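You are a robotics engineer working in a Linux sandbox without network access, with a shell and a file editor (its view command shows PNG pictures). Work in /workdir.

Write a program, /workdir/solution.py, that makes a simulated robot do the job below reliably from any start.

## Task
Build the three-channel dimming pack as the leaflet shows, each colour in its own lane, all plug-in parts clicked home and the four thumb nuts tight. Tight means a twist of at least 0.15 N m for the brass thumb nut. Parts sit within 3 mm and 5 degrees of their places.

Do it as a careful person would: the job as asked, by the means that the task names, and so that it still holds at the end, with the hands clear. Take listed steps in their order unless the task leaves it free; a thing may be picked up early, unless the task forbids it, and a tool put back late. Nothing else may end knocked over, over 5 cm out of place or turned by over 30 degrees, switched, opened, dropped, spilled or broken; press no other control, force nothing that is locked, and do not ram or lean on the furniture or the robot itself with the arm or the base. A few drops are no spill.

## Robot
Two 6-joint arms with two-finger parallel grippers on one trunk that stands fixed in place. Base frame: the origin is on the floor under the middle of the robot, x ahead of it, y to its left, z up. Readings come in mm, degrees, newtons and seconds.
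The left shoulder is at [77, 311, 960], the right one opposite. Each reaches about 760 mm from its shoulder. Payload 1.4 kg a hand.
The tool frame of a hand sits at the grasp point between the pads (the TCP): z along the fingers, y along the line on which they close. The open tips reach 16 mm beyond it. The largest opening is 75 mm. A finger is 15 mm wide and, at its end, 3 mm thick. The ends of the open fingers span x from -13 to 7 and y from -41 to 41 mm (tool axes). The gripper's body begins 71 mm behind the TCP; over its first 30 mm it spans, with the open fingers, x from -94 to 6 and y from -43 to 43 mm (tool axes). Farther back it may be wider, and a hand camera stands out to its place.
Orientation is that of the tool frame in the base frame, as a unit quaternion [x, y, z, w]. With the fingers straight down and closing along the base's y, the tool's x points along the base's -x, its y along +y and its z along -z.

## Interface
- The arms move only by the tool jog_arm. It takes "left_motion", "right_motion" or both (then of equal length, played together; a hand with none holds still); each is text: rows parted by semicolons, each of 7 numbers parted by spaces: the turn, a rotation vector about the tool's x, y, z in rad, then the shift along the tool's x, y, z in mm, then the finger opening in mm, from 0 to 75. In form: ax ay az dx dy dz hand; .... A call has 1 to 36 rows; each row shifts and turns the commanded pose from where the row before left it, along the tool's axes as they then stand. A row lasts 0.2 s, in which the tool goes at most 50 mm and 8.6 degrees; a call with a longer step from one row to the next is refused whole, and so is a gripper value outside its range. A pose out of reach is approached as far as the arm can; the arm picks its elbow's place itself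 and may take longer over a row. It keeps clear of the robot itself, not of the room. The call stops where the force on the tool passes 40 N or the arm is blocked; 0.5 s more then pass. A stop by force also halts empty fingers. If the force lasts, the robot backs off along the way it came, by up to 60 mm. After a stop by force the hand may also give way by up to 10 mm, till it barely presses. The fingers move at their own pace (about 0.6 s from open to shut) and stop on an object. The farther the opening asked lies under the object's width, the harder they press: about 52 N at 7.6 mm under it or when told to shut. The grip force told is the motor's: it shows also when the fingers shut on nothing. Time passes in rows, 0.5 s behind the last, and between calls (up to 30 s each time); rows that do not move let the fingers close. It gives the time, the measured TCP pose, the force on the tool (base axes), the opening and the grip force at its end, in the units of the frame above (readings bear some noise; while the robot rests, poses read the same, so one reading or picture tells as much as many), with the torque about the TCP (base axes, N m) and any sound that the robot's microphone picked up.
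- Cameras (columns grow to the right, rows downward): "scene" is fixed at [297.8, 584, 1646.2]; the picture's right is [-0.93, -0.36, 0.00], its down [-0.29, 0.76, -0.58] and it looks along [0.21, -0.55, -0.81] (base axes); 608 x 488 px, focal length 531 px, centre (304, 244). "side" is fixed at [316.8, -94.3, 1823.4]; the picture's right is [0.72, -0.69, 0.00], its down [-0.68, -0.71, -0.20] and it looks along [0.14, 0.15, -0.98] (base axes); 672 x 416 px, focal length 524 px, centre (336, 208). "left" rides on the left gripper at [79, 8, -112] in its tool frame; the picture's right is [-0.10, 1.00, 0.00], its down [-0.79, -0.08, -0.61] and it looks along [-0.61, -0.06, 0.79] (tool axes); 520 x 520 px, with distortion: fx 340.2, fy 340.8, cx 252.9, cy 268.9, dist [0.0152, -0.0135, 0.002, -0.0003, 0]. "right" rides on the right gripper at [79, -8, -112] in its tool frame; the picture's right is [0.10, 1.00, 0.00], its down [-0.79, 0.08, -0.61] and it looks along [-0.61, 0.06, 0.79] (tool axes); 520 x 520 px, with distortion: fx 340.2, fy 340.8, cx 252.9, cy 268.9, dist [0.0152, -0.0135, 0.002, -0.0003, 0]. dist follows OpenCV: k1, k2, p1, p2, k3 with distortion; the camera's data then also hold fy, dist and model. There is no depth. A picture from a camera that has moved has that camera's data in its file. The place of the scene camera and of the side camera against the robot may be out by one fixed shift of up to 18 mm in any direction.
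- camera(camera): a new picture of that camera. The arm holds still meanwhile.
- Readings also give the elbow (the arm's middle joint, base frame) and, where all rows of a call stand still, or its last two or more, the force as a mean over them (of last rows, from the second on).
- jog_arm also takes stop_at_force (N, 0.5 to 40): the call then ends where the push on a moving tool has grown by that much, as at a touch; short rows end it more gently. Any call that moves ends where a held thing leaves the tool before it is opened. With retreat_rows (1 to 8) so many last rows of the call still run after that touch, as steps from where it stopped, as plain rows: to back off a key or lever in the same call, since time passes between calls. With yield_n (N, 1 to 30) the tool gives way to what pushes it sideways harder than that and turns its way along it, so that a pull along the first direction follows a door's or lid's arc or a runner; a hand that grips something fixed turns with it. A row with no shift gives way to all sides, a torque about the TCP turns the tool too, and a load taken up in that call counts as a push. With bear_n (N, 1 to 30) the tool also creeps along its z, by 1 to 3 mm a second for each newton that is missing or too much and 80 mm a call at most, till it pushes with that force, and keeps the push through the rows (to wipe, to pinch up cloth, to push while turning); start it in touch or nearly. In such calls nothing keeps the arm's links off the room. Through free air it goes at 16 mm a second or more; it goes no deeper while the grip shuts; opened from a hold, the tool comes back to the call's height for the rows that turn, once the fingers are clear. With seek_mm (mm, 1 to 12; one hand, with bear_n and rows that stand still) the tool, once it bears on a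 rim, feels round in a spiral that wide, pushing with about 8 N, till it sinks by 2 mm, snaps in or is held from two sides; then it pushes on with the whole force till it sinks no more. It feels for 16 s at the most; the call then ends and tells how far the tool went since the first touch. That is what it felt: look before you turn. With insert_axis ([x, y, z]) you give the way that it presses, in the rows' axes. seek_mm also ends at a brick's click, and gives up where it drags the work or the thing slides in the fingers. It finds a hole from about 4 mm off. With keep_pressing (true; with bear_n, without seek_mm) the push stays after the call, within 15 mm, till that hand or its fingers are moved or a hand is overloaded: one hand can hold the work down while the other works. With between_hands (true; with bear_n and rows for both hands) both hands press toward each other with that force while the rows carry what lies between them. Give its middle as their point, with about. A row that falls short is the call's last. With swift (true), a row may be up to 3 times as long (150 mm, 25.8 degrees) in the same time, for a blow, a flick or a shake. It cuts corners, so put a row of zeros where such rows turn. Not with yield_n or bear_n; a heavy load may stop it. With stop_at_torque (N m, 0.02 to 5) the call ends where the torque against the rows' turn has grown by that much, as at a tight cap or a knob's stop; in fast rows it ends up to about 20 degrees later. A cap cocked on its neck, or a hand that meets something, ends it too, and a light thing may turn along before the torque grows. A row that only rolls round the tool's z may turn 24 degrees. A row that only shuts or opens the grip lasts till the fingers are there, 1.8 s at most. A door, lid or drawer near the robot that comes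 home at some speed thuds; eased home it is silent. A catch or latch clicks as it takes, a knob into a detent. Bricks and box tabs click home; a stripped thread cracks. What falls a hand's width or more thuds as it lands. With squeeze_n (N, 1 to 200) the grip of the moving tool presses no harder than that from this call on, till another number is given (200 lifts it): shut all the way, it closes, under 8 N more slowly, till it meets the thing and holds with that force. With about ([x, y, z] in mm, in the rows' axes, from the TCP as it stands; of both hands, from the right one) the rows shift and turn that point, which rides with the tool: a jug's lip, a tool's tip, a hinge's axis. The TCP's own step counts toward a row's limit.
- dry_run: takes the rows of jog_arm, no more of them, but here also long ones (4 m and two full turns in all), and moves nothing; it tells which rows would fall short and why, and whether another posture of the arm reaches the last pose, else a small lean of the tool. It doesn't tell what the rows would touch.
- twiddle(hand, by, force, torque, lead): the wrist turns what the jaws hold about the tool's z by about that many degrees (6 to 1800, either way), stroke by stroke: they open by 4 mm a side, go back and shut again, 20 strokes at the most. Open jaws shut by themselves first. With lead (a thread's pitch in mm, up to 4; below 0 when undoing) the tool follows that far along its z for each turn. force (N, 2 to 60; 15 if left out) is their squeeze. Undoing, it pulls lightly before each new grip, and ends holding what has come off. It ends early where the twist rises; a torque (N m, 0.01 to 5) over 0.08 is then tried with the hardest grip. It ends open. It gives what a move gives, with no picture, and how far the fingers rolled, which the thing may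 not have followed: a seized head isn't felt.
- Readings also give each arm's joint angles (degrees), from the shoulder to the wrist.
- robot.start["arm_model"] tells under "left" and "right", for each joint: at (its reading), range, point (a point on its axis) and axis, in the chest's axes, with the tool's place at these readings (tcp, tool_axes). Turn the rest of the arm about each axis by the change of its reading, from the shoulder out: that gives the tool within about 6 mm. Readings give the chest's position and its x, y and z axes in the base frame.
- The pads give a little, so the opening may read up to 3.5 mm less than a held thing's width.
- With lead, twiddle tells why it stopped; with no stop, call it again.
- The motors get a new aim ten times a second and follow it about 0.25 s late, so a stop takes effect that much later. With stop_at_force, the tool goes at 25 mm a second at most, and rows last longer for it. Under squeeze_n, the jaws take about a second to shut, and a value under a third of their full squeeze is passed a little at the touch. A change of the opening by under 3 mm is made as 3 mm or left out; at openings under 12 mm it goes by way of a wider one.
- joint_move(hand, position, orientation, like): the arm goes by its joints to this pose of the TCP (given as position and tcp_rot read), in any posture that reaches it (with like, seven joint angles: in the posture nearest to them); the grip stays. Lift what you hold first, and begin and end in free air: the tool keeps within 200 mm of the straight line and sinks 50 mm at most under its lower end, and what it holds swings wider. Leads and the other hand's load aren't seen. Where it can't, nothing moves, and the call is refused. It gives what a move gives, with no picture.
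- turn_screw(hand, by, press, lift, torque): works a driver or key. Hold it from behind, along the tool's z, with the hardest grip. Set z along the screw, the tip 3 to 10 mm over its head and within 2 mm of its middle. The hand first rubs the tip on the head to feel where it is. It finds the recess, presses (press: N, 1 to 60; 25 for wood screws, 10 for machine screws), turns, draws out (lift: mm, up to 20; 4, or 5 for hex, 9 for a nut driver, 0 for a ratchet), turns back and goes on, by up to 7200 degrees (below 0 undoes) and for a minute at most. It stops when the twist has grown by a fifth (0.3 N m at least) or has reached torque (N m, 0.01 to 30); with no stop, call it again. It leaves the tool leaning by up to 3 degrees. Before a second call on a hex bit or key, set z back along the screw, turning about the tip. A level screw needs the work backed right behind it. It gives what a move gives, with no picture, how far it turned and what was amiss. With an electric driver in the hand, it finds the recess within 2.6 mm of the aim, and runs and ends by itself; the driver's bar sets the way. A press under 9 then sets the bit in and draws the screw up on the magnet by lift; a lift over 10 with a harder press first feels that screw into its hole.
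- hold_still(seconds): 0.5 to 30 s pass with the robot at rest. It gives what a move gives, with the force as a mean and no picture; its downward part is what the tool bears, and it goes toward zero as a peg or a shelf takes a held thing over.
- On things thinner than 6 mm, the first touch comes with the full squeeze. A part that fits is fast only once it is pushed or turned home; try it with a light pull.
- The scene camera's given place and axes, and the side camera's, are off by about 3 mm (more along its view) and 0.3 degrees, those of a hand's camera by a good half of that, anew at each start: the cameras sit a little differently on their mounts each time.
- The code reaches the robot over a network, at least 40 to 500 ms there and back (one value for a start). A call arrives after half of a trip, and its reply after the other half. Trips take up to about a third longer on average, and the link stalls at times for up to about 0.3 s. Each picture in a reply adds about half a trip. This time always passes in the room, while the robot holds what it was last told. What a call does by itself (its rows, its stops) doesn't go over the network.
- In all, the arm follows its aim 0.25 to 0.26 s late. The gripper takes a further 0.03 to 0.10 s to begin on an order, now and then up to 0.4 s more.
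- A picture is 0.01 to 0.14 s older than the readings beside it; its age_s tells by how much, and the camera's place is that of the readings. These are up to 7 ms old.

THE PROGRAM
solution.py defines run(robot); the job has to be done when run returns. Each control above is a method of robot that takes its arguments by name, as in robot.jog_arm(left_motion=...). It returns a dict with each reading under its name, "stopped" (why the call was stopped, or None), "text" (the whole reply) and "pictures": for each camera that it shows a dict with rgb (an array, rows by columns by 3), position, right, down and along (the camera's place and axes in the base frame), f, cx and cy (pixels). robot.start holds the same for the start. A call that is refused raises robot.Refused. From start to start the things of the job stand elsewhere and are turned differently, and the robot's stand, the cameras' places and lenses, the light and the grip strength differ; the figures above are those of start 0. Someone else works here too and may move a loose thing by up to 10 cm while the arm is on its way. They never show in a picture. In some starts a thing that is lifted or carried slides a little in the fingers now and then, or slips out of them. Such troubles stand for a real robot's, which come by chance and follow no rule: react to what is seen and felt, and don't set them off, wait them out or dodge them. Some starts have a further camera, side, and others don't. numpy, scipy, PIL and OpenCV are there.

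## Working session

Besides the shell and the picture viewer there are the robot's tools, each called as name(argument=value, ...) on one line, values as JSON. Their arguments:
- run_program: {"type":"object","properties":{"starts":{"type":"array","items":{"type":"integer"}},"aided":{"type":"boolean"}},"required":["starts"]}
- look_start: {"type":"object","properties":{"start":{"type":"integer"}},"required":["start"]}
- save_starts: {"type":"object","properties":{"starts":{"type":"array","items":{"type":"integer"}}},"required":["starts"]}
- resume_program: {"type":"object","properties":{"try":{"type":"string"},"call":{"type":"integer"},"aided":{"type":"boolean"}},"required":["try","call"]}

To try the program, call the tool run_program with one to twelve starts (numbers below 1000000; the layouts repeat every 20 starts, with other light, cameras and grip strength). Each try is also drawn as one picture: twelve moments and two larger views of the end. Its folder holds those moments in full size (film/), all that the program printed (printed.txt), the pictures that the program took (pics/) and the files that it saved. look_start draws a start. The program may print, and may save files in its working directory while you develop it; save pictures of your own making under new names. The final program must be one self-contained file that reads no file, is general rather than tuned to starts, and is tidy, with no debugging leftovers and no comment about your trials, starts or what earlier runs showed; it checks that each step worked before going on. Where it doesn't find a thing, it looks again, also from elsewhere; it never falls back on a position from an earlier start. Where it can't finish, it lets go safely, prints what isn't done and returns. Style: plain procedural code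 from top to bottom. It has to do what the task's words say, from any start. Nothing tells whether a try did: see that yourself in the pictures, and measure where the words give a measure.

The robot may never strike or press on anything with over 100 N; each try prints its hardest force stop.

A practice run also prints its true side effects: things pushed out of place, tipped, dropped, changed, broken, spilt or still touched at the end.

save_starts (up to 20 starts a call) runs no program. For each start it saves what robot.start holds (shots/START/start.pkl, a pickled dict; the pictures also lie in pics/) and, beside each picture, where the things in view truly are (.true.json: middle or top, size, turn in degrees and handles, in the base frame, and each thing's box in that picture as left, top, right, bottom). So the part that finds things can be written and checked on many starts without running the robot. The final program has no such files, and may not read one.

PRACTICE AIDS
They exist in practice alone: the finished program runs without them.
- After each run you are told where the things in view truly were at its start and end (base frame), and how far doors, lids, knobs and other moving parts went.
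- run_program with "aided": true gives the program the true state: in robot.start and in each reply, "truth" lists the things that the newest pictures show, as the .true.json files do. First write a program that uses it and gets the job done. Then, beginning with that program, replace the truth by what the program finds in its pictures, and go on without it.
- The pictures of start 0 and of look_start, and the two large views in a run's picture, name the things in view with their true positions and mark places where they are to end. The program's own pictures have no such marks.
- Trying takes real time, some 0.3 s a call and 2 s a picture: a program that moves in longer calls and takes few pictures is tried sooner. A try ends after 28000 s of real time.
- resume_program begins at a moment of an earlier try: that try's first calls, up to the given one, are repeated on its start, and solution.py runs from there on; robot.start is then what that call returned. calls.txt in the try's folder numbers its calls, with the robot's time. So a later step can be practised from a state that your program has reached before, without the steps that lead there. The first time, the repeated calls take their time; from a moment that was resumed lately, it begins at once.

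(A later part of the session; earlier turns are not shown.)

run_program(starts=[200,201,203,205,207,209,210,211,212,216,219,220])

```text
start 200: the program ran to its end; ended at 2653 s after 1759 calls; force stops 1, the hardest at 40 N; side effects: none; picture: runs/046_start200/film.png
truly, at the start (base frame, mm): black face plate middle [626.0, -253.0, 778.0], turned -90.0 degrees; white outlet module middle [659.0, 323.0, 767.0], turned -90.0 degrees; white outlet module middle [659.0, 253.0, 767.0], turned -90.0 degrees; white outlet module middle [659.0, 183.0, 767.0], turned -90.0 degrees; yellow fuse middle [438.0, 337.0, 757.0], turned -103.0 degrees; yellow fuse middle [575.0, 227.0, 757.0], turned -4.0 degrees; yellow fuse middle [558.0, 192.0, 757.0], turned -33.0 degrees; red dimmer module middle [524.0, 253.0, 774.0], turned -90.0 degrees; green dimmer module middle [477.0, 67.0, 766.0], turned -111.0 degrees; blue dimmer module middle [577.0, 336.0, 766.0], turned 30.0 degrees; brass thumb nut middle [465.0, 394.0, 752.0], turned 0.0 degrees; brass thumb nut middle [396.0, 158.0, 757.0], turned 123.0 degrees; brass thumb nut middle [484.0, 193.0, 757.0], turned -63.0 degrees; brass thumb nut middle [382.0, 202.0, 746.0], turned -27.0 degrees; red lamp lens middle [494.0, -311.0, 758.0], turned 68.0 degrees; green lamp lens middle [426.0, -346.0, 758.0], turned -166.0 degrees
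truly, at the end (base frame, mm): black face plate middle [514.0, 23.0, 802.0], turned -88.0 degrees; white outlet module middle [554.0, -38.0, 777.0], turned -88.0 degrees; white outlet module middle [552.0, 25.0, 777.0], turned -88.0 degrees; white outlet module middle [549.0, 87.0, 777.0], turned -88.0 degrees; yellow fuse middle [518.0, -39.0, 771.0], turned 92.0 degrees; yellow fuse middle [516.0, 23.0, 771.0], turned 92.0 degrees; yellow fuse middle [513.0, 85.0, 771.0], turned 92.0 degrees; red dimmer module middle [477.0, 84.0, 783.0], turned -88.0 degrees; green dimmer module middle [480.0, 22.0, 783.0], turned -88.0 degrees; blue dimmer module middle [482.0, -40.0, 783.0], turned 92.0 degrees; brass thumb nut middle [465.0, -82.0, 796.0], turned -9.0 degrees; brass thumb nut middle [571.0, -78.0, 796.0], turned 24.0 degrees; brass thumb nut middle [564.0, 128.0, 796.0], turned -96.0 degrees; brass thumb nut middle [458.0, 124.0, 796.0], turned 3.0 degrees; red lamp lens middle [513.0, 85.0, 797.0], turned -77.0 degrees; green lamp lens middle [515.0, 23.0, 797.0], turned 133.0 degrees
Setback: the left arm was stopped: stopped in row 4 (left hand): the held thing left the tool; the commanded pose is now the measured one
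Setback: the case was not found again
Setback: the case was not found again
Setback: the case was not found again
Setback: the case was not found again
Setback: the case was not found again
Setback: the case was not found again
Setback: the case was not found again
Not done: sliding the pack back to where the case stood
The pack is built.

start 201: the program ran to its end; ended at 2156 s after 1393 calls; force stops 1, the hardest at 40 N; side effects: none; picture: runs/046_start201/film.png
truly, at the start (base frame, mm): black face plate middle [476.0, -253.0, 778.0], turned -90.0 degrees; white outlet module middle [509.0, 323.0, 767.0], turned -90.0 degrees; white outlet module middle [509.0, 253.0, 767.0], turned -90.0 degrees; white outlet module middle [330.0, 84.0, 767.0], turned 33.0 degrees; yellow fuse middle [317.0, 319.0, 757.0], turned 120.0 degrees; yellow fuse middle [328.0, 38.0, 757.0], turned 0.0 degrees; yellow fuse middle [443.0, 158.0, 757.0], turned -139.0 degrees; red dimmer module middle [510.0, 173.0, 766.0], turned 117.0 degrees; green dimmer module middle [401.0, 197.0, 766.0], turned 106.0 degrees; blue dimmer module middle [219.0, 326.0, 760.0], turned -162.0 degrees; brass thumb nut middle [436.0, 397.0, 752.0], turned -1.0 degrees; brass thumb nut middle [231.0, 173.0, 746.0], turned -158.0 degrees; brass thumb nut middle [214.0, 234.0, 746.0], turned -50.0 degrees; brass thumb nut middle [304.0, 187.0, 757.0], turned 67.0 degrees; red lamp lens middle [359.0, -228.0, 758.0], turned -153.0 degrees; green lamp lens middle [383.0, -364.0, 758.0], turned 31.0 degrees
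truly, at the end (base frame, mm): black face plate middle [449.0, 9.0, 802.0], turned -89.0 degrees; white outlet module middle [486.0, -53.0, 777.0], turned -89.0 degrees; white outlet module middle [485.0, 9.0, 777.0], turned -89.0 degrees; white outlet module middle [484.0, 71.0, 777.0], turned -89.0 degrees; yellow fuse middle [450.0, -54.0, 771.0], turned 91.0 degrees; yellow fuse middle [449.0, 8.0, 771.0], turned -89.0 degrees; red dimmer module middle [412.0, 70.0, 783.0], turned -89.0 degrees; green dimmer module middle [413.0, 8.0, 783.0], turned 91.0 degrees; brass thumb nut middle [397.0, -96.0, 796.0], turned -127.0 degrees; brass thumb nut middle [503.0, -94.0, 796.0], turned -1.0 degrees; brass thumb nut middle [394.0, 110.0, 796.0], turned -143.0 degrees; brass thumb nut middle [500.0, 112.0, 796.0], turned 123.0 degrees; red lamp lens middle [449.0, 71.0, 797.0], turned 7.0 degrees; green lamp lens middle [450.0, 9.0, 797.0], turned 99.0 degrees; blue lamp lens middle [451.0, -53.0, 797.0], turned -160.0 degrees; red knob middle [412.0, 70.0, 802.0], turned -165.0 degrees
The pack is built.

start 203: the program ran to its end; ended at 1525 s after 1095 calls; force stops 4, the hardest at 48 N; side effects: none; picture: runs/046_start203/film.png
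truly, at the start (base frame, mm): black face plate middle [576.0, -353.0, 778.0], turned -90.0 degrees; white outlet module middle [569.0, 231.0, 767.0], turned -160.0 degrees; white outlet module middle [480.0, 186.0, 767.0], turned -167.0 degrees; white outlet module middle [593.0, 74.0, 767.0], turned -170.0 degrees; yellow fuse middle [397.0, 223.0, 757.0], turned 36.0 degrees; yellow fuse middle [560.0, 127.0, 757.0], turned -76.0 degrees; yellow fuse middle [562.0, 185.0, 757.0], turned -108.0 degrees; red dimmer module middle [495.0, 103.0, 766.0], turned -60.0 degrees; green dimmer module middle [424.0, -48.0, 766.0], turned -40.0 degrees; blue dimmer module middle [307.0, 286.0, 763.0], turned 56.0 degrees; brass thumb nut middle [457.0, 245.0, 757.0], turned 176.0 degrees; brass thumb nut middle [347.0, 86.0, 757.0], turned 119.0 degrees; brass thumb nut middle [451.0, 11.0, 757.0], turned 40.0 degrees; brass thumb nut middle [330.0, 3.0, 746.0], turned -178.0 degrees; red lamp lens middle [375.0, -379.0, 758.0], turned -163.0 degrees; green lamp lens middle [420.0, -444.0, 758.0], turned 52.0 degrees
truly, at the end (base frame, mm): black face plate middle [576.0, -353.0, 778.0], turned -90.0 degrees; white outlet module middle [447.0, -154.0, 777.0], turned 90.0 degrees; white outlet module middle [447.0, -92.0, 777.0], turned -90.0 degrees; white outlet module middle [447.0, -30.0, 777.0], turned -90.0 degrees; yellow fuse middle [411.0, -92.0, 771.0], turned 91.0 degrees; yellow fuse middle [411.0, -30.0, 771.0], turned 90.0 degrees; yellow fuse middle [508.0, -78.0, 762.0], turned -76.0 degrees; red dimmer module middle [495.0, 103.0, 766.0], turned -60.0 degrees; green dimmer module middle [406.0, 116.0, 774.0], turned 70.0 degrees; blue dimmer module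 middle [307.0, 286.0, 763.0], turned 56.0 degrees; brass thumb nut middle [457.0, 245.0, 757.0], turned 176.0 degrees; brass thumb nut middle [347.0, 86.0, 757.0], turned 119.0 degrees; brass thumb nut middle [431.0, 175.0, 757.0], turned 49.0 degrees; brass thumb nut middle [382.0, 176.0, 757.0], turned -179.0 degrees; red lamp lens middle [375.0, -379.0, 758.0], turned -163.0 degrees; green lamp lens middle [420.0, -444.0, 758.0], turned 52.0 degrees
Setback: the right arm was stopped: stopped in row 2 (right hand): the held thing left the tool; the commanded pose is now the measured one
Setback: the right arm cannot bring the fuse to its seat
Setback: the right arm cannot bring the fuse to its seat
Setback: the fuse did not go home
Setback: the right arm cannot bring the fuse to its seat
Setback: the fuse did not go home
Setback: the right arm cannot bring the fuse to its seat
Not done: yellow fuse, yellow fuse, red dimmer, green dimmer, blue dimmer, black plate, yellow nut, yellow nut, yellow nut, yellow nut, red lens, green lens, blue lens, red knob, green knob, blue knob

start 205: the program ran to its end; ended at 2492 s after 1608 calls; force stops 0; side effects: none; picture: runs/046_start205/film.png
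truly, at the start (base frame, mm): black face plate middle [476.0, -353.0, 778.0], turned -90.0 degrees; white outlet module middle [509.0, 223.0, 767.0], turned -90.0 degrees; white outlet module middle [509.0, 153.0, 767.0], turned -90.0 degrees; white outlet module middle [477.0, 90.0, 767.0], turned -157.0 degrees; yellow fuse middle [249.0, 223.0, 757.0], turned -3.0 degrees; yellow fuse middle [467.0, 190.0, 757.0], turned 100.0 degrees; yellow fuse middle [413.0, 103.0, 757.0], turned -127.0 degrees; red dimmer module middle [310.0, -101.0, 766.0], turned 158.0 degrees; green dimmer module middle [374.0, 83.0, 774.0], turned -90.0 degrees; blue dimmer module middle [418.0, 308.0, 754.0], turned -158.0 degrees; brass thumb nut middle [400.0, 208.0, 757.0], turned 28.0 degrees; brass thumb nut middle [250.0, 120.0, 757.0], turned 148.0 degrees; brass thumb nut middle [260.0, 36.0, 757.0], turned 72.0 degrees; brass thumb nut middle [307.0, 95.0, 757.0], turned -111.0 degrees; red lamp lens middle [299.0, -349.0, 758.0], turned -90.0 degrees; green lamp lens middle [291.0, -395.0, 758.0], turned -136.0 degrees
truly, at the end (base frame, mm): black face plate middle [446.0, -91.0, 802.0], turned -89.0 degrees; white outlet module middle [484.0, -152.0, 776.0], turned -89.0 degrees; white outlet module middle [483.0, -90.0, 776.0], turned -89.0 degrees; white outlet module middle [482.0, -28.0, 777.0], turned -89.0 degrees; yellow fuse middle [448.0, -152.0, 771.0], turned 91.0 degrees; yellow fuse middle [447.0, -90.0, 771.0], turned 91.0 degrees; yellow fuse middle [446.0, -28.0, 771.0], turned 91.0 degrees; red dimmer module middle [410.0, -29.0, 783.0], turned -89.0 degrees; green dimmer module middle [411.0, -91.0, 783.0], turned -89.0 degrees; blue dimmer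 module middle [412.0, -153.0, 783.0], turned 91.0 degrees; brass thumb nut middle [395.0, -195.0, 796.0], turned 164.0 degrees; brass thumb nut middle [391.0, 11.0, 796.0], turned -149.0 degrees; brass thumb nut middle [501.0, -192.0, 796.0], turned 63.0 degrees; brass thumb nut middle [497.0, 14.0, 796.0], turned -113.0 degrees; red lamp lens middle [446.0, -29.0, 797.0], turned -25.0 degrees; green lamp lens middle [447.0, -91.0, 797.0], turned -99.0 degrees
Setback: the left arm was stopped: stopped in row 23 (left hand): the held thing left the tool; the commanded pose is now the measured one
Setback: the fingers missed the fuse
The pack is built.

start 207: the program ran to its end; ended at 2375 s after 1413 calls; force stops 1, the hardest at 40 N; side effects: none; picture: runs/046_start207/film.png
truly, at the start (base frame, mm): black face plate middle [476.0, -303.0, 778.0], turned -90.0 degrees; white outlet module middle [548.0, 100.0, 767.0], turned 170.0 degrees; white outlet module middle [485.0, 130.0, 767.0], turned 27.0 degrees; white outlet module middle [311.0, -17.0, 767.0], turned -63.0 degrees; yellow fuse middle [308.0, 320.0, 757.0], turned -107.0 degrees; yellow fuse middle [408.0, 120.0, 757.0], turned 88.0 degrees; yellow fuse middle [402.0, 184.0, 757.0], turned -60.0 degrees; red dimmer module middle [316.0, 44.0, 766.0], turned 163.0 degrees; green dimmer module middle [374.0, 133.0, 774.0], turned -90.0 degrees; blue dimmer module middle [404.0, 320.0, 766.0], turned 75.0 degrees; brass thumb nut middle [335.0, 262.0, 757.0], turned 86.0 degrees; brass thumb nut middle [233.0, 65.0, 749.0], turned 131.0 degrees; brass thumb nut middle [231.0, 243.0, 746.0], turned -108.0 degrees; brass thumb nut middle [273.0, 135.0, 757.0],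 turned -1.0 degrees; red lamp lens middle [287.0, -283.0, 758.0], turned -179.0 degrees; green lamp lens middle [299.0, -361.0, 758.0], turned -90.0 degrees
truly, at the end (base frame, mm): black face plate middle [455.0, -42.0, 802.0], turned -91.0 degrees; white outlet module middle [492.0, -42.0, 777.0], turned 89.0 degrees; white outlet module middle [492.0, 20.0, 777.0], turned 89.0 degrees; white outlet module middle [491.0, -104.0, 777.0], turned -90.0 degrees; yellow fuse middle [455.0, -104.0, 771.0], turned 89.0 degrees; yellow fuse middle [456.0, 20.0, 771.0], turned -91.0 degrees; yellow fuse middle [456.0, -42.0, 771.0], turned 90.0 degrees; red dimmer module middle [420.0, 20.0, 783.0], turned -90.0 degrees; green dimmer module middle [420.0, -42.0, 783.0], turned -91.0 degrees; brass thumb nut middle [403.0, 62.0, 796.0], turned 118.0 degrees; brass thumb nut middle [507.0, -146.0, 796.0], turned -141.0 degrees; brass thumb nut middle [401.0, -144.0, 796.0], turned -45.0 degrees; brass thumb nut middle [509.0, 60.0, 796.0], turned 55.0 degrees; red lamp lens middle [457.0, 20.0, 797.0], turned -81.0 degrees; green lamp lens middle [456.0, -42.0, 797.0], turned -28.0 degrees; blue lamp lens middle [455.0, -104.0, 797.0], turned -23.0 degrees
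The pack is built.

start 209: the program ran to its end; ended at 2640 s after 1673 calls; force stops 0; side effects: none; picture: runs/046_start209/film.png
truly, at the start (base frame, mm): black face plate middle [476.0, -353.0, 778.0], turned -90.0 degrees; white outlet module middle [604.0, 226.0, 757.0], turned 1.0 degrees; white outlet module middle [386.0, 64.0, 767.0], turned 49.0 degrees; white outlet module middle [508.0, 57.0, 767.0], turned 174.0 degrees; yellow fuse middle [342.0, 298.0, 746.0], turned 161.0 degrees; yellow fuse middle [519.0, 107.0, 757.0], turned -41.0 degrees; yellow fuse middle [457.0, 95.0, 757.0], turned -52.0 degrees; red dimmer module middle [398.0, 168.0, 766.0], turned -170.0 degrees; green dimmer module middle [286.0, -99.0, 766.0], turned -62.0 degrees; blue dimmer module middle [225.0, 288.0, 756.0], turned 178.0 degrees; brass thumb nut middle [495.0, 293.0, 749.0], turned -108.0 degrees; brass thumb nut middle [235.0, 140.0, 751.0], turned -59.0 degrees; brass thumb nut middle [274.0, 186.0, 757.0], turned 96.0 degrees; brass thumb nut middle [329.0, 100.0, 757.0], turned -164.0 degrees; red lamp lens middle [275.0, -470.0, 758.0], turned 152.0 degrees; green lamp lens middle [314.0, -398.0, 758.0], turned -81.0 degrees
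truly, at the end (base frame, mm): black face plate middle [447.0, -91.0, 802.0], turned -88.0 degrees; white outlet module middle [486.0, -151.0, 777.0], turned -88.0 degrees; white outlet module middle [482.0, -27.0, 777.0], turned -88.0 degrees; white outlet module middle [484.0, -89.0, 777.0], turned 92.0 degrees; yellow fuse middle [450.0, -152.0, 771.0], turned -88.0 degrees; yellow fuse middle [448.0, -90.0, 771.0], turned -89.0 degrees; yellow fuse middle [446.0, -28.0, 771.0], turned -88.0 degrees; red dimmer module middle [410.0, -30.0, 783.0], turned -88.0 degrees; green dimmer module middle [412.0, -92.0, 783.0], turned -88.0 degrees; blue dimmer module middle [414.0, -154.0, 783.0], turned -88.0 degrees; brass thumb nut middle [398.0, -195.0, 796.0], turned 62.0 degrees; brass thumb nut middle [504.0, -191.0, 796.0], turned 73.0 degrees; brass thumb nut middle [390.0, 11.0, 796.0], turned 138.0 degrees; brass thumb nut middle [496.0, 15.0, 796.0], turned -144.0 degrees; red lamp lens middle [446.0, -29.0, 797.0], turned -113.0 degrees; green lamp lens middle [448.0, -91.0, 797.0], turned -5.0 degrees
Setback: the fingers missed the dimmer
Setback: the right arm was stopped: stopped in row 4 (right hand): the held thing left the tool; the commanded pose is now the measured one
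The pack is built.

start 210: the program ran to its end; ended at 2698 s after 1708 calls; force stops 0; side effects: none; picture: runs/046_start210/film.png
truly, at the start (base frame, mm): black face plate middle [576.0, -403.0, 778.0], turned -90.0 degrees; white outlet module middle [609.0, 173.0, 767.0], turned -90.0 degrees; white outlet module middle [389.0, -61.0, 767.0], turned -73.0 degrees; white outlet module middle [609.0, 33.0, 767.0], turned -90.0 degrees; yellow fuse middle [666.0, 243.0, 751.0], turned -100.0 degrees; yellow fuse middle [565.0, 27.0, 757.0], turned 64.0 degrees; yellow fuse middle [512.0, 71.0, 757.0], turned -107.0 degrees; red dimmer module middle [490.0, 133.0, 766.0], turned -61.0 degrees; green dimmer module middle [561.0, 130.0, 766.0], turned 5.0 degrees; blue dimmer module middle [478.0, 264.0, 763.0], turned 28.0 degrees; brass thumb nut middle [362.0, 184.0, 757.0], turned -122.0 degrees; brass thumb nut middle [336.0, -38.0, 751.0], turned -89.0 degrees; brass thumb nut middle [363.0, 48.0, 757.0], turned -65.0 degrees; brass thumb nut middle [345.0, 100.0, 757.0], turned -146.0 degrees; red lamp lens middle [422.0, -425.0, 758.0], turned -10.0 degrees; green lamp lens middle [432.0, -517.0, 758.0], turned -91.0 degrees
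truly, at the end (base frame, mm): black face plate middle [558.0, -139.0, 802.0], turned -89.0 degrees; white outlet module middle [597.0, -200.0, 777.0], turned -89.0 degrees; white outlet module middle [595.0, -138.0, 777.0], turned -90.0 degrees; white outlet module middle [594.0, -76.0, 777.0], turned -89.0 degrees; yellow fuse middle [560.0, -201.0, 771.0], turned 90.0 degrees; yellow fuse middle [559.0, -139.0, 771.0], turned -89.0 degrees; yellow fuse middle [558.0, -77.0, 771.0], turned -90.0 degrees; red dimmer module middle [522.0, -77.0, 783.0], turned -89.0 degrees; green dimmer module middle [523.0, -139.0, 783.0], turned -89.0 degrees; blue dimmer module middle [524.0, -201.0, 783.0], turned -89.0 degrees; brass thumb nut middle [507.0, -242.0, 796.0], turned -140.0 degrees; brass thumb nut middle [610.0, -35.0, 796.0], turned -25.0 degrees; brass thumb nut middle [613.0, -241.0, 796.0], turned -60.0 degrees; brass thumb nut middle [504.0, -37.0, 796.0], turned -46.0 degrees; red lamp lens middle [558.0, -77.0, 797.0], turned 99.0 degrees; green lamp lens middle [559.0, -139.0, 797.0], turned -41.0 degrees
Setback: the dimmer has slipped
The pack is built.

start 211: the program ran to its end; ended at 2380 s after 1467 calls; force stops 0; side effects: none; picture: runs/046_start211/film.png
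truly, at the start (base frame, mm): black face plate middle [576.0, -253.0, 778.0], turned -90.0 degrees; white outlet module middle [609.0, 323.0, 767.0], turned -90.0 degrees; white outlet module middle [609.0, 253.0, 767.0], turned -90.0 degrees; white outlet module middle [609.0, 183.0, 767.0], turned -90.0 degrees; yellow fuse middle [498.0, 380.0, 757.0], turned -74.0 degrees; yellow fuse middle [563.0, 241.0, 757.0], turned 39.0 degrees; yellow fuse middle [492.0, 205.0, 757.0], turned -169.0 degrees; red dimmer module middle [502.0, 274.0, 766.0], turned 164.0 degrees; green dimmer module middle [388.0, 55.0, 766.0], turned 18.0 degrees; blue dimmer module middle [385.0, 415.0, 763.0], turned -3.0 degrees; brass thumb nut middle [429.0, 368.0, 757.0], turned -42.0 degrees; brass thumb nut middle [348.0, 247.0, 757.0], turned 146.0 degrees; brass thumb nut middle [443.0, 216.0, 757.0], turned -159.0 degrees; brass thumb nut middle [388.0, 141.0, 757.0], turned -180.0 degrees; red lamp lens middle [476.0, -212.0, 758.0], turned 11.0 degrees; green lamp lens middle [373.0, -271.0, 758.0], turned 28.0 degrees
truly, at the end (base frame, mm): black face plate middle [551.0, 14.0, 802.0], turned -89.0 degrees; white outlet module middle [589.0, -48.0, 777.0], turned -89.0 degrees; white outlet module middle [588.0, 14.0, 777.0], turned -89.0 degrees; white outlet module middle [587.0, 76.0, 777.0], turned -89.0 degrees; yellow fuse middle [553.0, -48.0, 771.0], turned 91.0 degrees; yellow fuse middle [552.0, 14.0, 771.0], turned 91.0 degrees; yellow fuse middle [551.0, 75.0, 771.0], turned 90.0 degrees; red dimmer module middle [515.0, 75.0, 783.0], turned 91.0 degrees; green dimmer module middle [516.0, 13.0, 783.0], turned 91.0 degrees; blue dimmer module middle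 [517.0, -49.0, 783.0], turned -89.0 degrees; brass thumb nut middle [499.0, -90.0, 796.0], turned 31.0 degrees; brass thumb nut middle [496.0, 116.0, 796.0], turned 59.0 degrees; brass thumb nut middle [605.0, -89.0, 796.0], turned -122.0 degrees; brass thumb nut middle [602.0, 117.0, 796.0], turned 179.0 degrees; red lamp lens middle [552.0, 76.0, 797.0], turned -160.0 degrees; green lamp lens middle [552.0, 14.0, 797.0], turned -85.0 degrees
The pack is built.

start 212: the program ran to its end; ended at 2314 s after 1433 calls; force stops 0; side effects: none; picture: runs/046_start212/film.png
truly, at the start (base frame, mm): black face plate middle [476.0, -353.0, 778.0], turned -90.0 degrees; white outlet module middle [457.0, 275.0, 767.0], turned 46.0 degrees; white outlet module middle [325.0, -7.0, 767.0], turned -98.0 degrees; white outlet module middle [509.0, 83.0, 767.0], turned -90.0 degrees; yellow fuse middle [348.0, 257.0, 757.0], turned 81.0 degrees; yellow fuse middle [444.0, 153.0, 762.0], turned -90.0 degrees; yellow fuse middle [444.0, 69.0, 757.0], turned -22.0 degrees; red dimmer module middle [364.0, 65.0, 766.0], turned -32.0 degrees; green dimmer module middle [306.0, -233.0, 766.0], turned -72.0 degrees; blue dimmer module middle [305.0, 268.0, 766.0], turned 90.0 degrees; brass thumb nut middle [279.0, -37.0, 757.0], turned -163.0 degrees; brass thumb nut middle [317.0, 57.0, 757.0], turned -48.0 degrees; brass thumb nut middle [255.0, 193.0, 757.0], turned 4.0 degrees; brass thumb nut middle [235.0, 87.0, 751.0], turned -104.0 degrees; red lamp lens middle [326.0, -361.0, 758.0], turned -110.0 degrees; green lamp lens middle [312.0, -310.0, 758.0], turned 61.0 degrees
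truly, at the end (base frame, mm): black face plate middle [447.0, -91.0, 802.0], turned -88.0 degrees; white outlet module middle [486.0, -152.0, 777.0], turned 92.0 degrees; white outlet module middle [483.0, -28.0, 777.0], turned -88.0 degrees; white outlet module middle [485.0, -90.0, 777.0], turned 92.0 degrees; yellow fuse middle [451.0, -153.0, 771.0], turned 92.0 degrees; yellow fuse middle [447.0, -29.0, 771.0], turned -88.0 degrees; red dimmer module middle [411.0, -30.0, 783.0], turned -88.0 degrees; blue dimmer module middle [415.0, -154.0, 783.0], turned 91.0 degrees; brass thumb nut middle [504.0, -193.0, 796.0], turned -58.0 degrees; brass thumb nut middle [498.0, 13.0, 796.0], turned -26.0 degrees; brass thumb nut middle [398.0, -196.0, 796.0], turned 104.0 degrees; brass thumb nut middle [392.0, 10.0, 796.0], turned 8.0 degrees; red lamp lens middle [446.0, -29.0, 797.0], turned 18.0 degrees; green lamp lens middle [448.0, -91.0, 797.0], turned 21.0 degrees; blue lamp lens middle [450.0, -153.0, 797.0], turned 62.0 degrees; red knob middle [411.0, -31.0, 802.0], turned -98.0 degrees
The pack is built.

start 216: the program ran to its end; ended at 3185 s after 1913 calls; force stops 1, the hardest at 43 N; side effects: none; picture: runs/046_start216/film.png
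truly, at the start (base frame, mm): black face plate middle [576.0, -253.0, 778.0], turned -90.0 degrees; white outlet module middle [706.0, 351.0, 754.0], turned 92.0 degrees; white outlet module middle [420.0, 32.0, 767.0], turned -87.0 degrees; white outlet module middle [559.0, 163.0, 767.0], turned 51.0 degrees; yellow fuse middle [329.0, 321.0, 751.0], turned 171.0 degrees; yellow fuse middle [411.0, 95.0, 757.0], turned 4.0 degrees; yellow fuse middle [573.0, 277.0, 757.0], turned 86.0 degrees; red dimmer module middle [474.0, 253.0, 774.0], turned -90.0 degrees; green dimmer module middle [532.0, 275.0, 766.0], turned -83.0 degrees; blue dimmer module middle [457.0, 399.0, 762.0], turned 53.0 degrees; brass thumb nut middle [541.0, 326.0, 757.0], turned -101.0 degrees; brass thumb nut middle [350.0, 244.0, 757.0], turned -167.0 degrees; brass thumb nut middle [416.0, 195.0, 757.0], turned -152.0 degrees; brass thumb nut middle [399.0, 137.0, 757.0], turned -90.0 degrees; red lamp lens middle [388.0, -284.0, 758.0], turned 160.0 degrees; green lamp lens middle [398.0, -324.0, 758.0], turned -123.0 degrees
truly, at the end (base frame, mm): black face plate middle [556.0, 15.0, 802.0], turned -87.0 degrees; white outlet module middle [595.0, -45.0, 777.0], turned 92.0 degrees; white outlet module middle [590.0, 79.0, 777.0], turned -88.0 degrees; white outlet module middle [592.0, 17.0, 776.0], turned -87.0 degrees; yellow fuse middle [559.0, -47.0, 771.0], turned 93.0 degrees; yellow fuse middle [553.0, 77.0, 771.0], turned 92.0 degrees; yellow fuse middle [556.0, 15.0, 771.0], turned -87.0 degrees; red dimmer module middle [517.0, 76.0, 783.0], turned -88.0 degrees; green dimmer module middle [520.0, 14.0, 783.0], turned -88.0 degrees; blue dimmer module middle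 [523.0, -48.0, 783.0], turned -87.0 degrees; brass thumb nut middle [507.0, -90.0, 796.0], turned -36.0 degrees; brass thumb nut middle [613.0, -85.0, 796.0], turned -60.0 degrees; brass thumb nut middle [604.0, 120.0, 796.0], turned -14.0 degrees; brass thumb nut middle [498.0, 116.0, 796.0], turned -58.0 degrees; red lamp lens middle [554.0, 77.0, 797.0], turned -51.0 degrees; green lamp lens middle [557.0, 15.0, 797.0], turned 171.0 degrees
Setback: the fuse is no longer there
Setback: the fingers missed the fuse
Setback: the left arm was stopped: stopped in row 5 (left hand): the force on the tool passed its limit at 43 N (the readings are from after the stop); the commanded pose is now the measured one
Setback: the left arm fell short of its goal
Setback: the left arm was stopped: stopped in row 5 (left hand): the held thing left the tool; the commanded pose is now the measured one
Setback: the left arm was stopped: stopped in row 5 (left hand): the held thing left the tool; the commanded pose is now the measured one
The pack is built.

start 219: the program ran to its end; ended at 2262 s after 1487 calls; force stops 0; side effects: none; picture: runs/046_start219/film.png
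truly, at the start (base frame, mm): black face plate middle [426.0, -253.0, 778.0], turned -90.0 degrees; white outlet module middle [459.0, 323.0, 767.0], turned -90.0 degrees; white outlet module middle [459.0, 253.0, 767.0], turned -90.0 degrees; white outlet module middle [425.0, 181.0, 767.0], turned -23.0 degrees; yellow fuse middle [227.0, 399.0, 751.0], turned 36.0 degrees; yellow fuse middle [241.0, 18.0, 757.0], turned -76.0 degrees; yellow fuse middle [254.0, 82.0, 757.0], turned 118.0 degrees; red dimmer module middle [363.0, 159.0, 766.0], turned -95.0 degrees; green dimmer module middle [392.0, 250.0, 766.0], turned -180.0 degrees; blue dimmer module middle [355.0, 347.0, 766.0], turned 116.0 degrees; brass thumb nut middle [184.0, 331.0, 749.0], turned -65.0 degrees; brass thumb nut middle [222.0, 130.0, 757.0], turned -124.0 degrees; brass thumb nut middle [292.0, 232.0, 757.0], turned -161.0 degrees; brass thumb nut middle [204.0, 204.0, 757.0], turned -115.0 degrees; red lamp lens middle [247.0, -218.0, 758.0], turned -28.0 degrees; green lamp lens middle [316.0, -356.0, 758.0], turned 50.0 degrees
truly, at the end (base frame, mm): black face plate middle [399.0, 10.0, 802.0], turned -90.0 degrees; white outlet module middle [436.0, -52.0, 777.0], turned -90.0 degrees; white outlet module middle [436.0, 10.0, 776.0], turned -90.0 degrees; white outlet module middle [436.0, 72.0, 777.0], turned 90.0 degrees; yellow fuse middle [400.0, -52.0, 771.0], turned -90.0 degrees; yellow fuse middle [400.0, 10.0, 771.0], turned 90.0 degrees; yellow fuse middle [400.0, 72.0, 771.0], turned -90.0 degrees; red dimmer module middle [364.0, 72.0, 783.0], turned 90.0 degrees; green dimmer module middle [364.0, 10.0, 783.0], turned -90.0 degrees; blue dimmer module middle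 [364.0, -52.0, 783.0], turned -90.0 degrees; brass thumb nut middle [346.0, -93.0, 796.0], turned -86.0 degrees; brass thumb nut middle [452.0, -93.0, 796.0], turned -70.0 degrees; brass thumb nut middle [451.0, 113.0, 796.0], turned -65.0 degrees; brass thumb nut middle [345.0, 113.0, 796.0], turned -127.0 degrees; red lamp lens middle [400.0, 72.0, 797.0], turned -174.0 degrees; green lamp lens middle [400.0, 10.0, 797.0], turned 106.0 degrees
Setback: the fuse is no longer there
The pack is built.

start 220: the program ran to its end; ended at 2402 s after 1534 calls; force stops 0; side effects: none; picture: runs/046_start220/film.png
truly, at the start (base frame, mm): black face plate middle [626.0, -253.0, 778.0], turned -90.0 degrees; white outlet module middle [659.0, 323.0, 767.0], turned -90.0 degrees; white outlet module middle [659.0, 253.0, 767.0], turned -90.0 degrees; white outlet module middle [659.0, 183.0, 767.0], turned -90.0 degrees; yellow fuse middle [438.0, 337.0, 757.0], turned -103.0 degrees; yellow fuse middle [575.0, 227.0, 757.0], turned -4.0 degrees; yellow fuse middle [558.0, 192.0, 757.0], turned -33.0 degrees; red dimmer module middle [524.0, 253.0, 774.0], turned -90.0 degrees; green dimmer module middle [477.0, 67.0, 766.0], turned -111.0 degrees; blue dimmer module middle [577.0, 336.0, 766.0], turned 30.0 degrees; brass thumb nut middle [465.0, 394.0, 752.0], turned 0.0 degrees; brass thumb nut middle [396.0, 158.0, 757.0], turned 123.0 degrees; brass thumb nut middle [484.0, 193.0, 757.0], turned -63.0 degrees; brass thumb nut middle [382.0, 202.0, 746.0], turned -27.0 degrees; red lamp lens middle [494.0, -311.0, 758.0], turned 68.0 degrees; green lamp lens middle [426.0, -346.0, 758.0], turned -166.0 degrees
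truly, at the end (base frame, mm): black face plate middle [599.0, 12.0, 802.0], turned -89.0 degrees; white outlet module middle [638.0, -49.0, 777.0], turned -90.0 degrees; white outlet module middle [637.0, 13.0, 777.0], turned -89.0 degrees; white outlet module middle [636.0, 75.0, 776.0], turned -89.0 degrees; yellow fuse middle [602.0, -49.0, 771.0], turned 91.0 degrees; yellow fuse middle [601.0, 13.0, 771.0], turned 90.0 degrees; yellow fuse middle [600.0, 75.0, 771.0], turned 91.0 degrees; red dimmer module middle [564.0, 74.0, 783.0], turned -89.0 degrees; green dimmer module middle [565.0, 12.0, 783.0], turned 91.0 degrees; blue dimmer module middle [566.0, -50.0, 783.0], turned 91.0 degrees; brass thumb nut middle [548.0, -91.0, 796.0], turned 106.0 degrees; brass thumb nut middle [654.0, -90.0, 796.0], turned 147.0 degrees; brass thumb nut middle [652.0, 116.0, 796.0], turned -84.0 degrees; brass thumb nut middle [546.0, 115.0, 796.0], turned -10.0 degrees; red lamp lens middle [600.0, 74.0, 797.0], turned -69.0 degrees; green lamp lens middle [600.0, 12.0, 797.0], turned 130.0 degrees
Setback: the dimmer is no longer there
The pack is built.
```

```bash
cd /workdir; cat > dev/strip.py <<'EOF'
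"""strip.py run first last [step] [x0,y0,x1,y1] [width]: the program's own pictures by number."""
import sys,glob,os
from PIL import Image, ImageDraw
run,a,b=sys.argv[1],int(sys.argv[2]),int(sys.argv[3]); step=int(sys.argv[4]) if len(sys.argv)>4 else 1
box=eval(sys.argv[5]) if len(sys.argv)>5 else (60,20,460,340); W=int(sys.argv[6]) if len(sys.argv)>6 else 200
num=lambda f:int(os.path.basename(f).split('_')[0])
fs=[f for f in sorted(glob.glob(f'/workdir/runs/{run}/pics/*.png'),key=num) if a<=num(f)<=b][::step]
H=W*(box[3]-box[1])//(box[2]-box[0]); cols=1600//W
out=Image.new('RGB',(cols*W,-(-len(fs)//cols)*H))
for i,f in enumerate(fs):
    im=Image.open(f).convert('RGB').crop(box).resize((W,H),Image.LANCZOS); ImageDraw.Draw(im).text((3,3),os.path.basename(f)[:-4],fill=(255,255,0))
    out.paste(im,((i%cols)*W,(i//cols)*H))
out.save('/workdir/tmp/a.png'); print(len(fs))
EOF
ls runs/046_start203/pics/*.png | sed 's/.*\///; s/.png//; s/_left/l/; s/_right/r/' | sort -n | tr '\n' ' ' | cut -c400-; grep -c . runs/046_start203/calls.txt; python3 dev/strip.py 046_start203 520 760
```

```text
303r 316r 319r 321r 323r 325r 328r 339l 341l 343l 348l 353l 355l 362l 365l 367l 372r 387r 390r 392r 394r 396r 399r 409l 411l 413l 417l 431l 433l 443l 445l 447l 453r 462r 465r 467r 469r 471r 475r 484l 486l 488l 490l 492l 495l 499l 507l 509l 516l 518l 520l 525l 530l 532l 539l 541l 543l 547l 557l 560l 562l 564l 567l 575l 577l 580l 584l 593l 595l 604l 606l 609l 613l 622l 624l 633l 635l 637l 643r 657r 660r 662r 664r 666r 669r 686r 690r 692r 694r 696r 698r 700r 702r 704r 709l 712l 714l 716l 718l 720l 722l 724l 726l 728l 730l 732l 734l 739r 741r 743r 745r 750r 752r 754r 759l 761l 763l 765l 767l 769l 771l 775l 783l 786l 793l 795l 797l 801l 811l 813l 820l 822l 824l 830r 840r 843r 845r 849r 859r 863r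 865r 867r 871r 884r 887r 889r 891r 894r 897r 901r 910r 914r 916r 918r 922r 931r 934r 936r 938r 941r 944r 947r 950r 956r 966r 978r 982r 984r 986r 988r 990r 992r 996r 1007r 1010r 1012r 1016r 1030r 1034r 1036r 1038r 1042r 1051r 1054r 1056r 1058r 1061r 1064r 1067r 1071r 1077r 1080r 1083r 1086r 1095r 1105r 1109r 1111r 1113r 1116r 1118r 1120r 1122r 1126r 1138r 1141r 1143r 1145r 1149r 
1095
65
```

View /workdir/tmp/a.png

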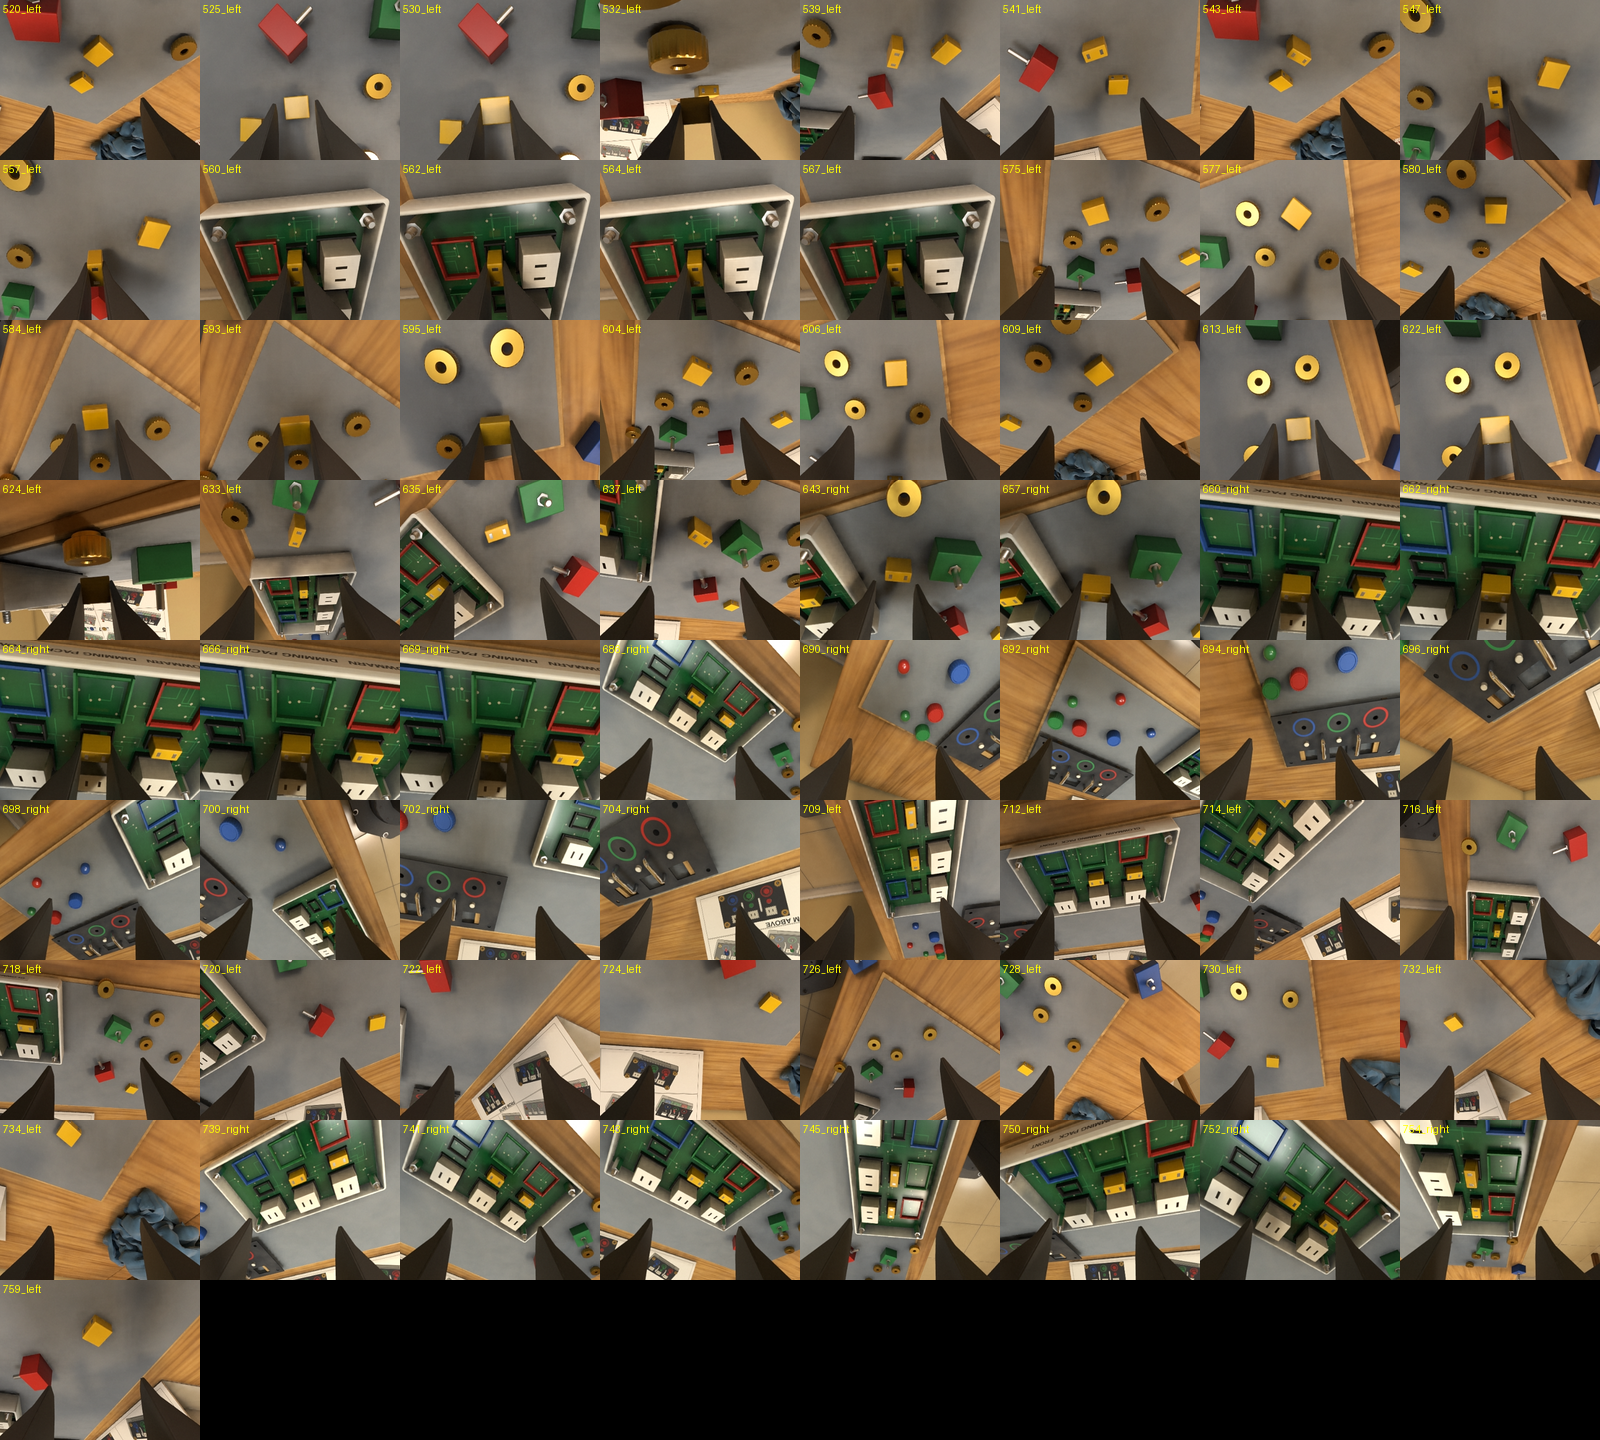

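```bash
cd /workdir; python3 - <<'EOF'
import json,glob
L=[l.split() for l in open('runs/046_start203/calls.txt')]
cams=[l for l in L if l[3]=='camera']
import os
fs=sorted(int(os.path.basename(f).split('_')[0]) for f in glob.glob('runs/046_start203/pics/*.png'))
fs=[f for f in fs if f>0]
print(len(cams),len(fs))
m=dict(zip(fs,cams))
for n in (657,660,662,664,666,669,686,750,754,759): print(n,m[n][:2],end='; ')
a,b=int(m[664][0]),int(m[686][0])
print(); print([ (int(L[i][0]),L[i][3][:3],round(float(L[i][1])-float(L[i-1][1]),1)) for i in range(a,b)])
print(open('runs/046_start203/pics/669_right.json').read()[:600])
EOF
python3 - <<'EOF'
from PIL import Image, ImageDraw
o=Image.new('RGB',(1600,800))
for i,(n,box) in enumerate([(664,(170,160,400,390)),(666,(170,160,400,390)),(669,(170,160,400,390)),(686,(180,70,380,270)),(739,(180,50,380,250)),(750,(180,50,400,270)),(752,(180,60,400,280)),(754,(150,60,370,280))]):
    im=Image.open(f'/workdir/runs/046_start203/pics/{n}_right.png').convert('RGB').crop(box).resize((400,400),Image.LANCZOS); ImageDraw.Draw(im).text((3,3),str(n),fill=(255,255,0)); o.paste(im,((i%4)*400,(i//4)*400))
o.save('/workdir/tmp/a.png')
EOF
grep -h -A2 "HIGHER" runs/04[0-5]_*/log.txt | cut -c1-150 | head -30
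```

```text
282 282
657 ['607', '842.1']; 660 ['610', '846.3']; 662 ['612', '848.6']; 664 ['614', '851.0']; 666 ['616', '853.8']; 669 ['619', '859.5']; 686 ['635', '880.6']; 750 ['697', '966.1']; 754 ['701', '971.5']; 759 ['706', '980.7']; 
[(615, 'jog', 2.7), (616, 'cam', 0.1), (617, 'jog', 2.6), (618, 'jog', 2.9), (619, 'cam', 0.2), (620, 'jog', 2.6), (621, 'jog', 2.6), (622, 'jog', 2.2), (623, 'jog', 1.0), (624, 'jog', 1.4), (625, 'jog', 1.0), (626, 'jog', 1.5), (627, 'jog', 0.8), (628, 'jog', 1.1), (629, 'jog', 1.0), (630, 'jog', 1.4), (631, 'joi', 0.8), (632, 'jog', 1.1), (633, 'joi', 0.8), (634, 'jog', 1.7), (635, 'cam', 0.1)]
{"position": [319.6, -104.6, 885.4], "right": [-0.1388, 0.9889, -0.0539], "down": [0.6875, 0.1353, 0.7134], "along": [0.7127, 0.062, -0.6987], "f": 340.2, "cx": 252.9, "cy": 268.9, "fy": 340.8, "dist": [0.0152, -0.0135, 0.002, -0.0003, 0], "model": "radial", "age_s": 0.109}
[1212 c902 v227]   HIGHER [-0.08  0.57 -1.05  0.16  0.02 -0.11]
[1218 c905 v228]     refit dimmer [-0.05 -0.05 -0.16 -0.16] match 0.59 n 103 col 1.00 [-0.07 -0.24  0.31 -0.08 -0.06 -0.04]
[1218 c905 v228]     case match 0.86 n 388 [-0.59 -0.95 -1.19 -0.28 -0.08 -0.08]
--
[2089 c1247 v323]   HIGHER [ 0.14 -0.87 -3.34  0.12  0.11  0.06]
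[2090 c1248 v323]     anchor left [-0.05  0.12 -1.06  0.78  0.01 -0.02]
[2097 c1253 v324]     refit lens [ 0.15  0.15 -0.03 -0.11] match 0.74 n 7 col 0.99 [ 0.1  -0.42  0.09  0.    0.01 -0.  ]
--
[2513 c1524 v397]   HIGHER [ 0.01  0.08  0.7  -0.    0.    0.12]
[2518 c1527 v398]     refit knob [0.21 0.21 0.11 0.09] match 0.76 n 40 col 1.00 [ 1.14 -0.16 -0.46  0.58  1.42  0.01]
[2518 c1527 v398]     case match 0.98 n 184 [ 0.29  0.13  0.71  0.29 -0.15  0.04]
--
[986 c697 v199]   HIGHER [-0.88 -0.03 -0.08  0.25  0.23 -0.35]
[991 c700 v200]     refit dimmer [-0.09 -0.08 -0.13 -0.13] match 0.47 n 106 col 1.00 [-0.2  -0.05  0.96  0.   -0.01 -0.02]
[991 c700 v200]     case match 0.77 n 422 [ 0.07 -0.71  0.2   0.11 -0.04 -0.14]
--
[2484 c1557 v392]   HIGHER [ 0.6   1.21  1.39 -0.19 -0.14 -0.15]
[2489 c1560 v393]     refit knob [ 0.11 -0.57  0.02  0.02] match 0.70 n 42 col 1.00 [ 0.3  -2.1  -1.37 -1.65  0.15  0.01]
[2489 c1560 v393]     case match 0.91 n 163 [ 0.55  0.25  1.37  0.32 -0.12  0.07]
--
[2376 c1419 v353]   HIGHER [ 0.61 -0.25  0.46 -0.11  0.12 -0.06]
[2376 c1420 v354]   HOME lens [-0.16  1.06 -0.31  0.64  0.01 -0.16]
[2380 c1423 v354] CK 1423 DONE fit_part lens green rss 273 cpu 89
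--
[949 c682 v181]   HIGHER [-0.93 -0.15  0.33  0.02  0.3   0.07]
[954 c685 v182]     refit dimmer [-0.38 -0.39 -0.41 -0.51] match 0.24 n 114 col 1.00 [-1.21 -0.97 -0.68  0.29 -0.06  0.01]
[954 c685 v182]     case match 0.82 n 338 [ 0.01  0.12  0.01  0.46  0.04 -0.09]
--
[751 c584 v153]   HIGHER [ 0.68  0.66  3.72  0.08 -0.08 -0.05]
[756 c587 v154]     refit fuse [ 0.08  0.02 -0.05 -0.09] match 0.59 n 49 col 1.00 [ 0.69  1.24  1.   -0.21  0.07  0.03]
```

View /workdir/tmp/a.png

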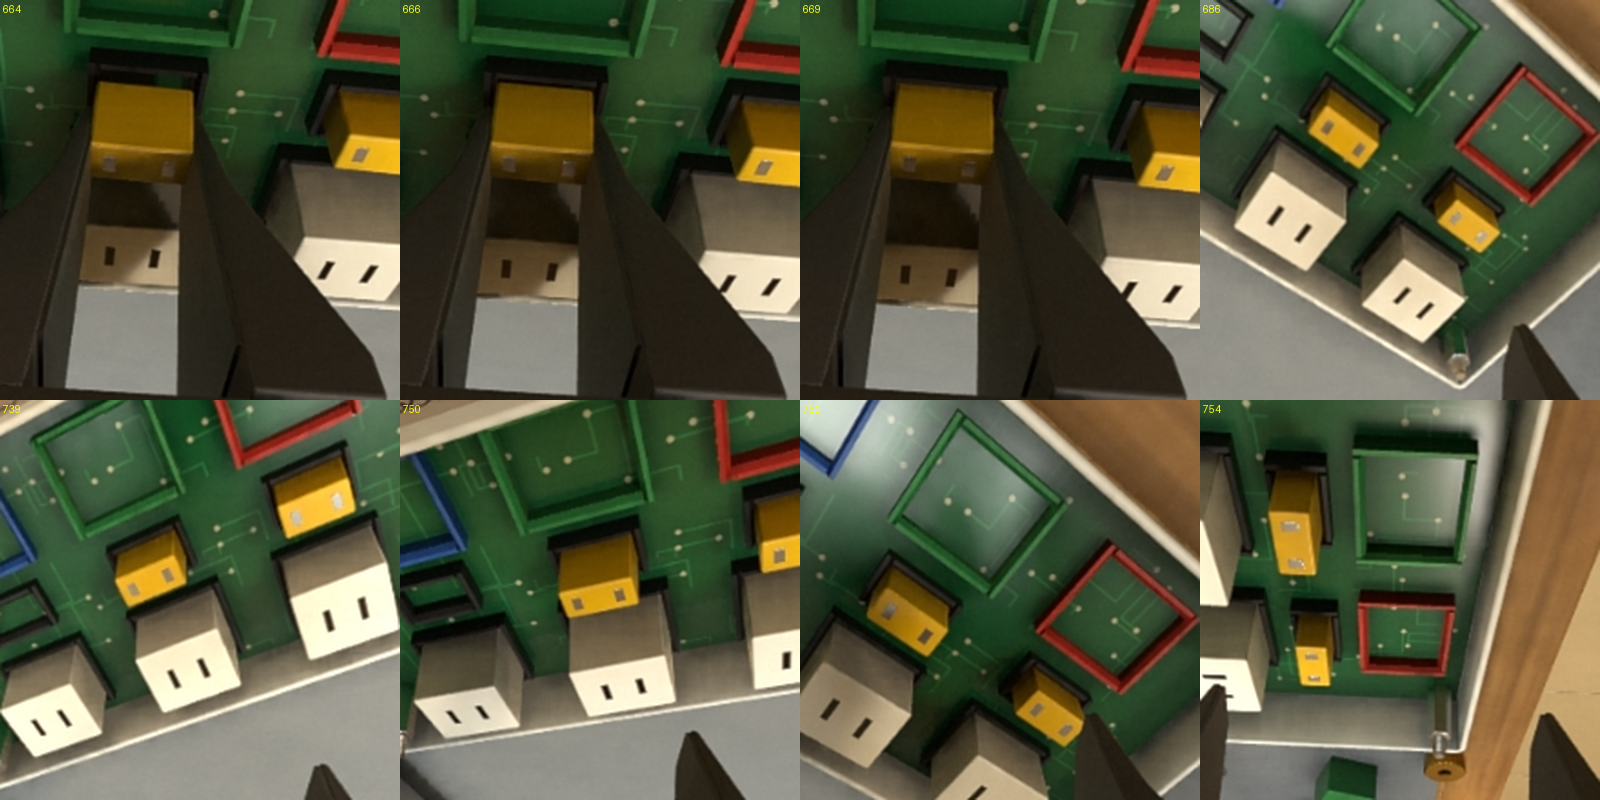

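```bash
cd /workdir; cat > solution.py <<'EOF'
def run(robot):
    print(robot.start['text'][:900])
    r = robot.camera(camera='right')
    for t in r.get('truth', []):
        if 'fuse' in str(t): print(t)
EOF
ls runs/046_start200/pics/*.png | sed 's/.*\///; s/.png//' | sort -n | tail -32 | tr '\n' ' '; python3 dev/strip.py 046_start200 1690 1900 1 "(0,0,520,400)" 200; cp tmp/a.png tmp/b.png
```

```text
1673_left 1677_left 1686_right 1690_right 1694_right 1699_left 1703_left 1707_left 1717_right 1721_right 1725_right 1730_left 1734_left 1738_left 1747_right 1751_right 1755_right 1760_left 1764_left 1768_left 1777_right 1781_right 1785_right 1790_left 1794_left 1798_left 1807_right 1811_right 1815_right 1821_left 1825_left 1829_left 29
```

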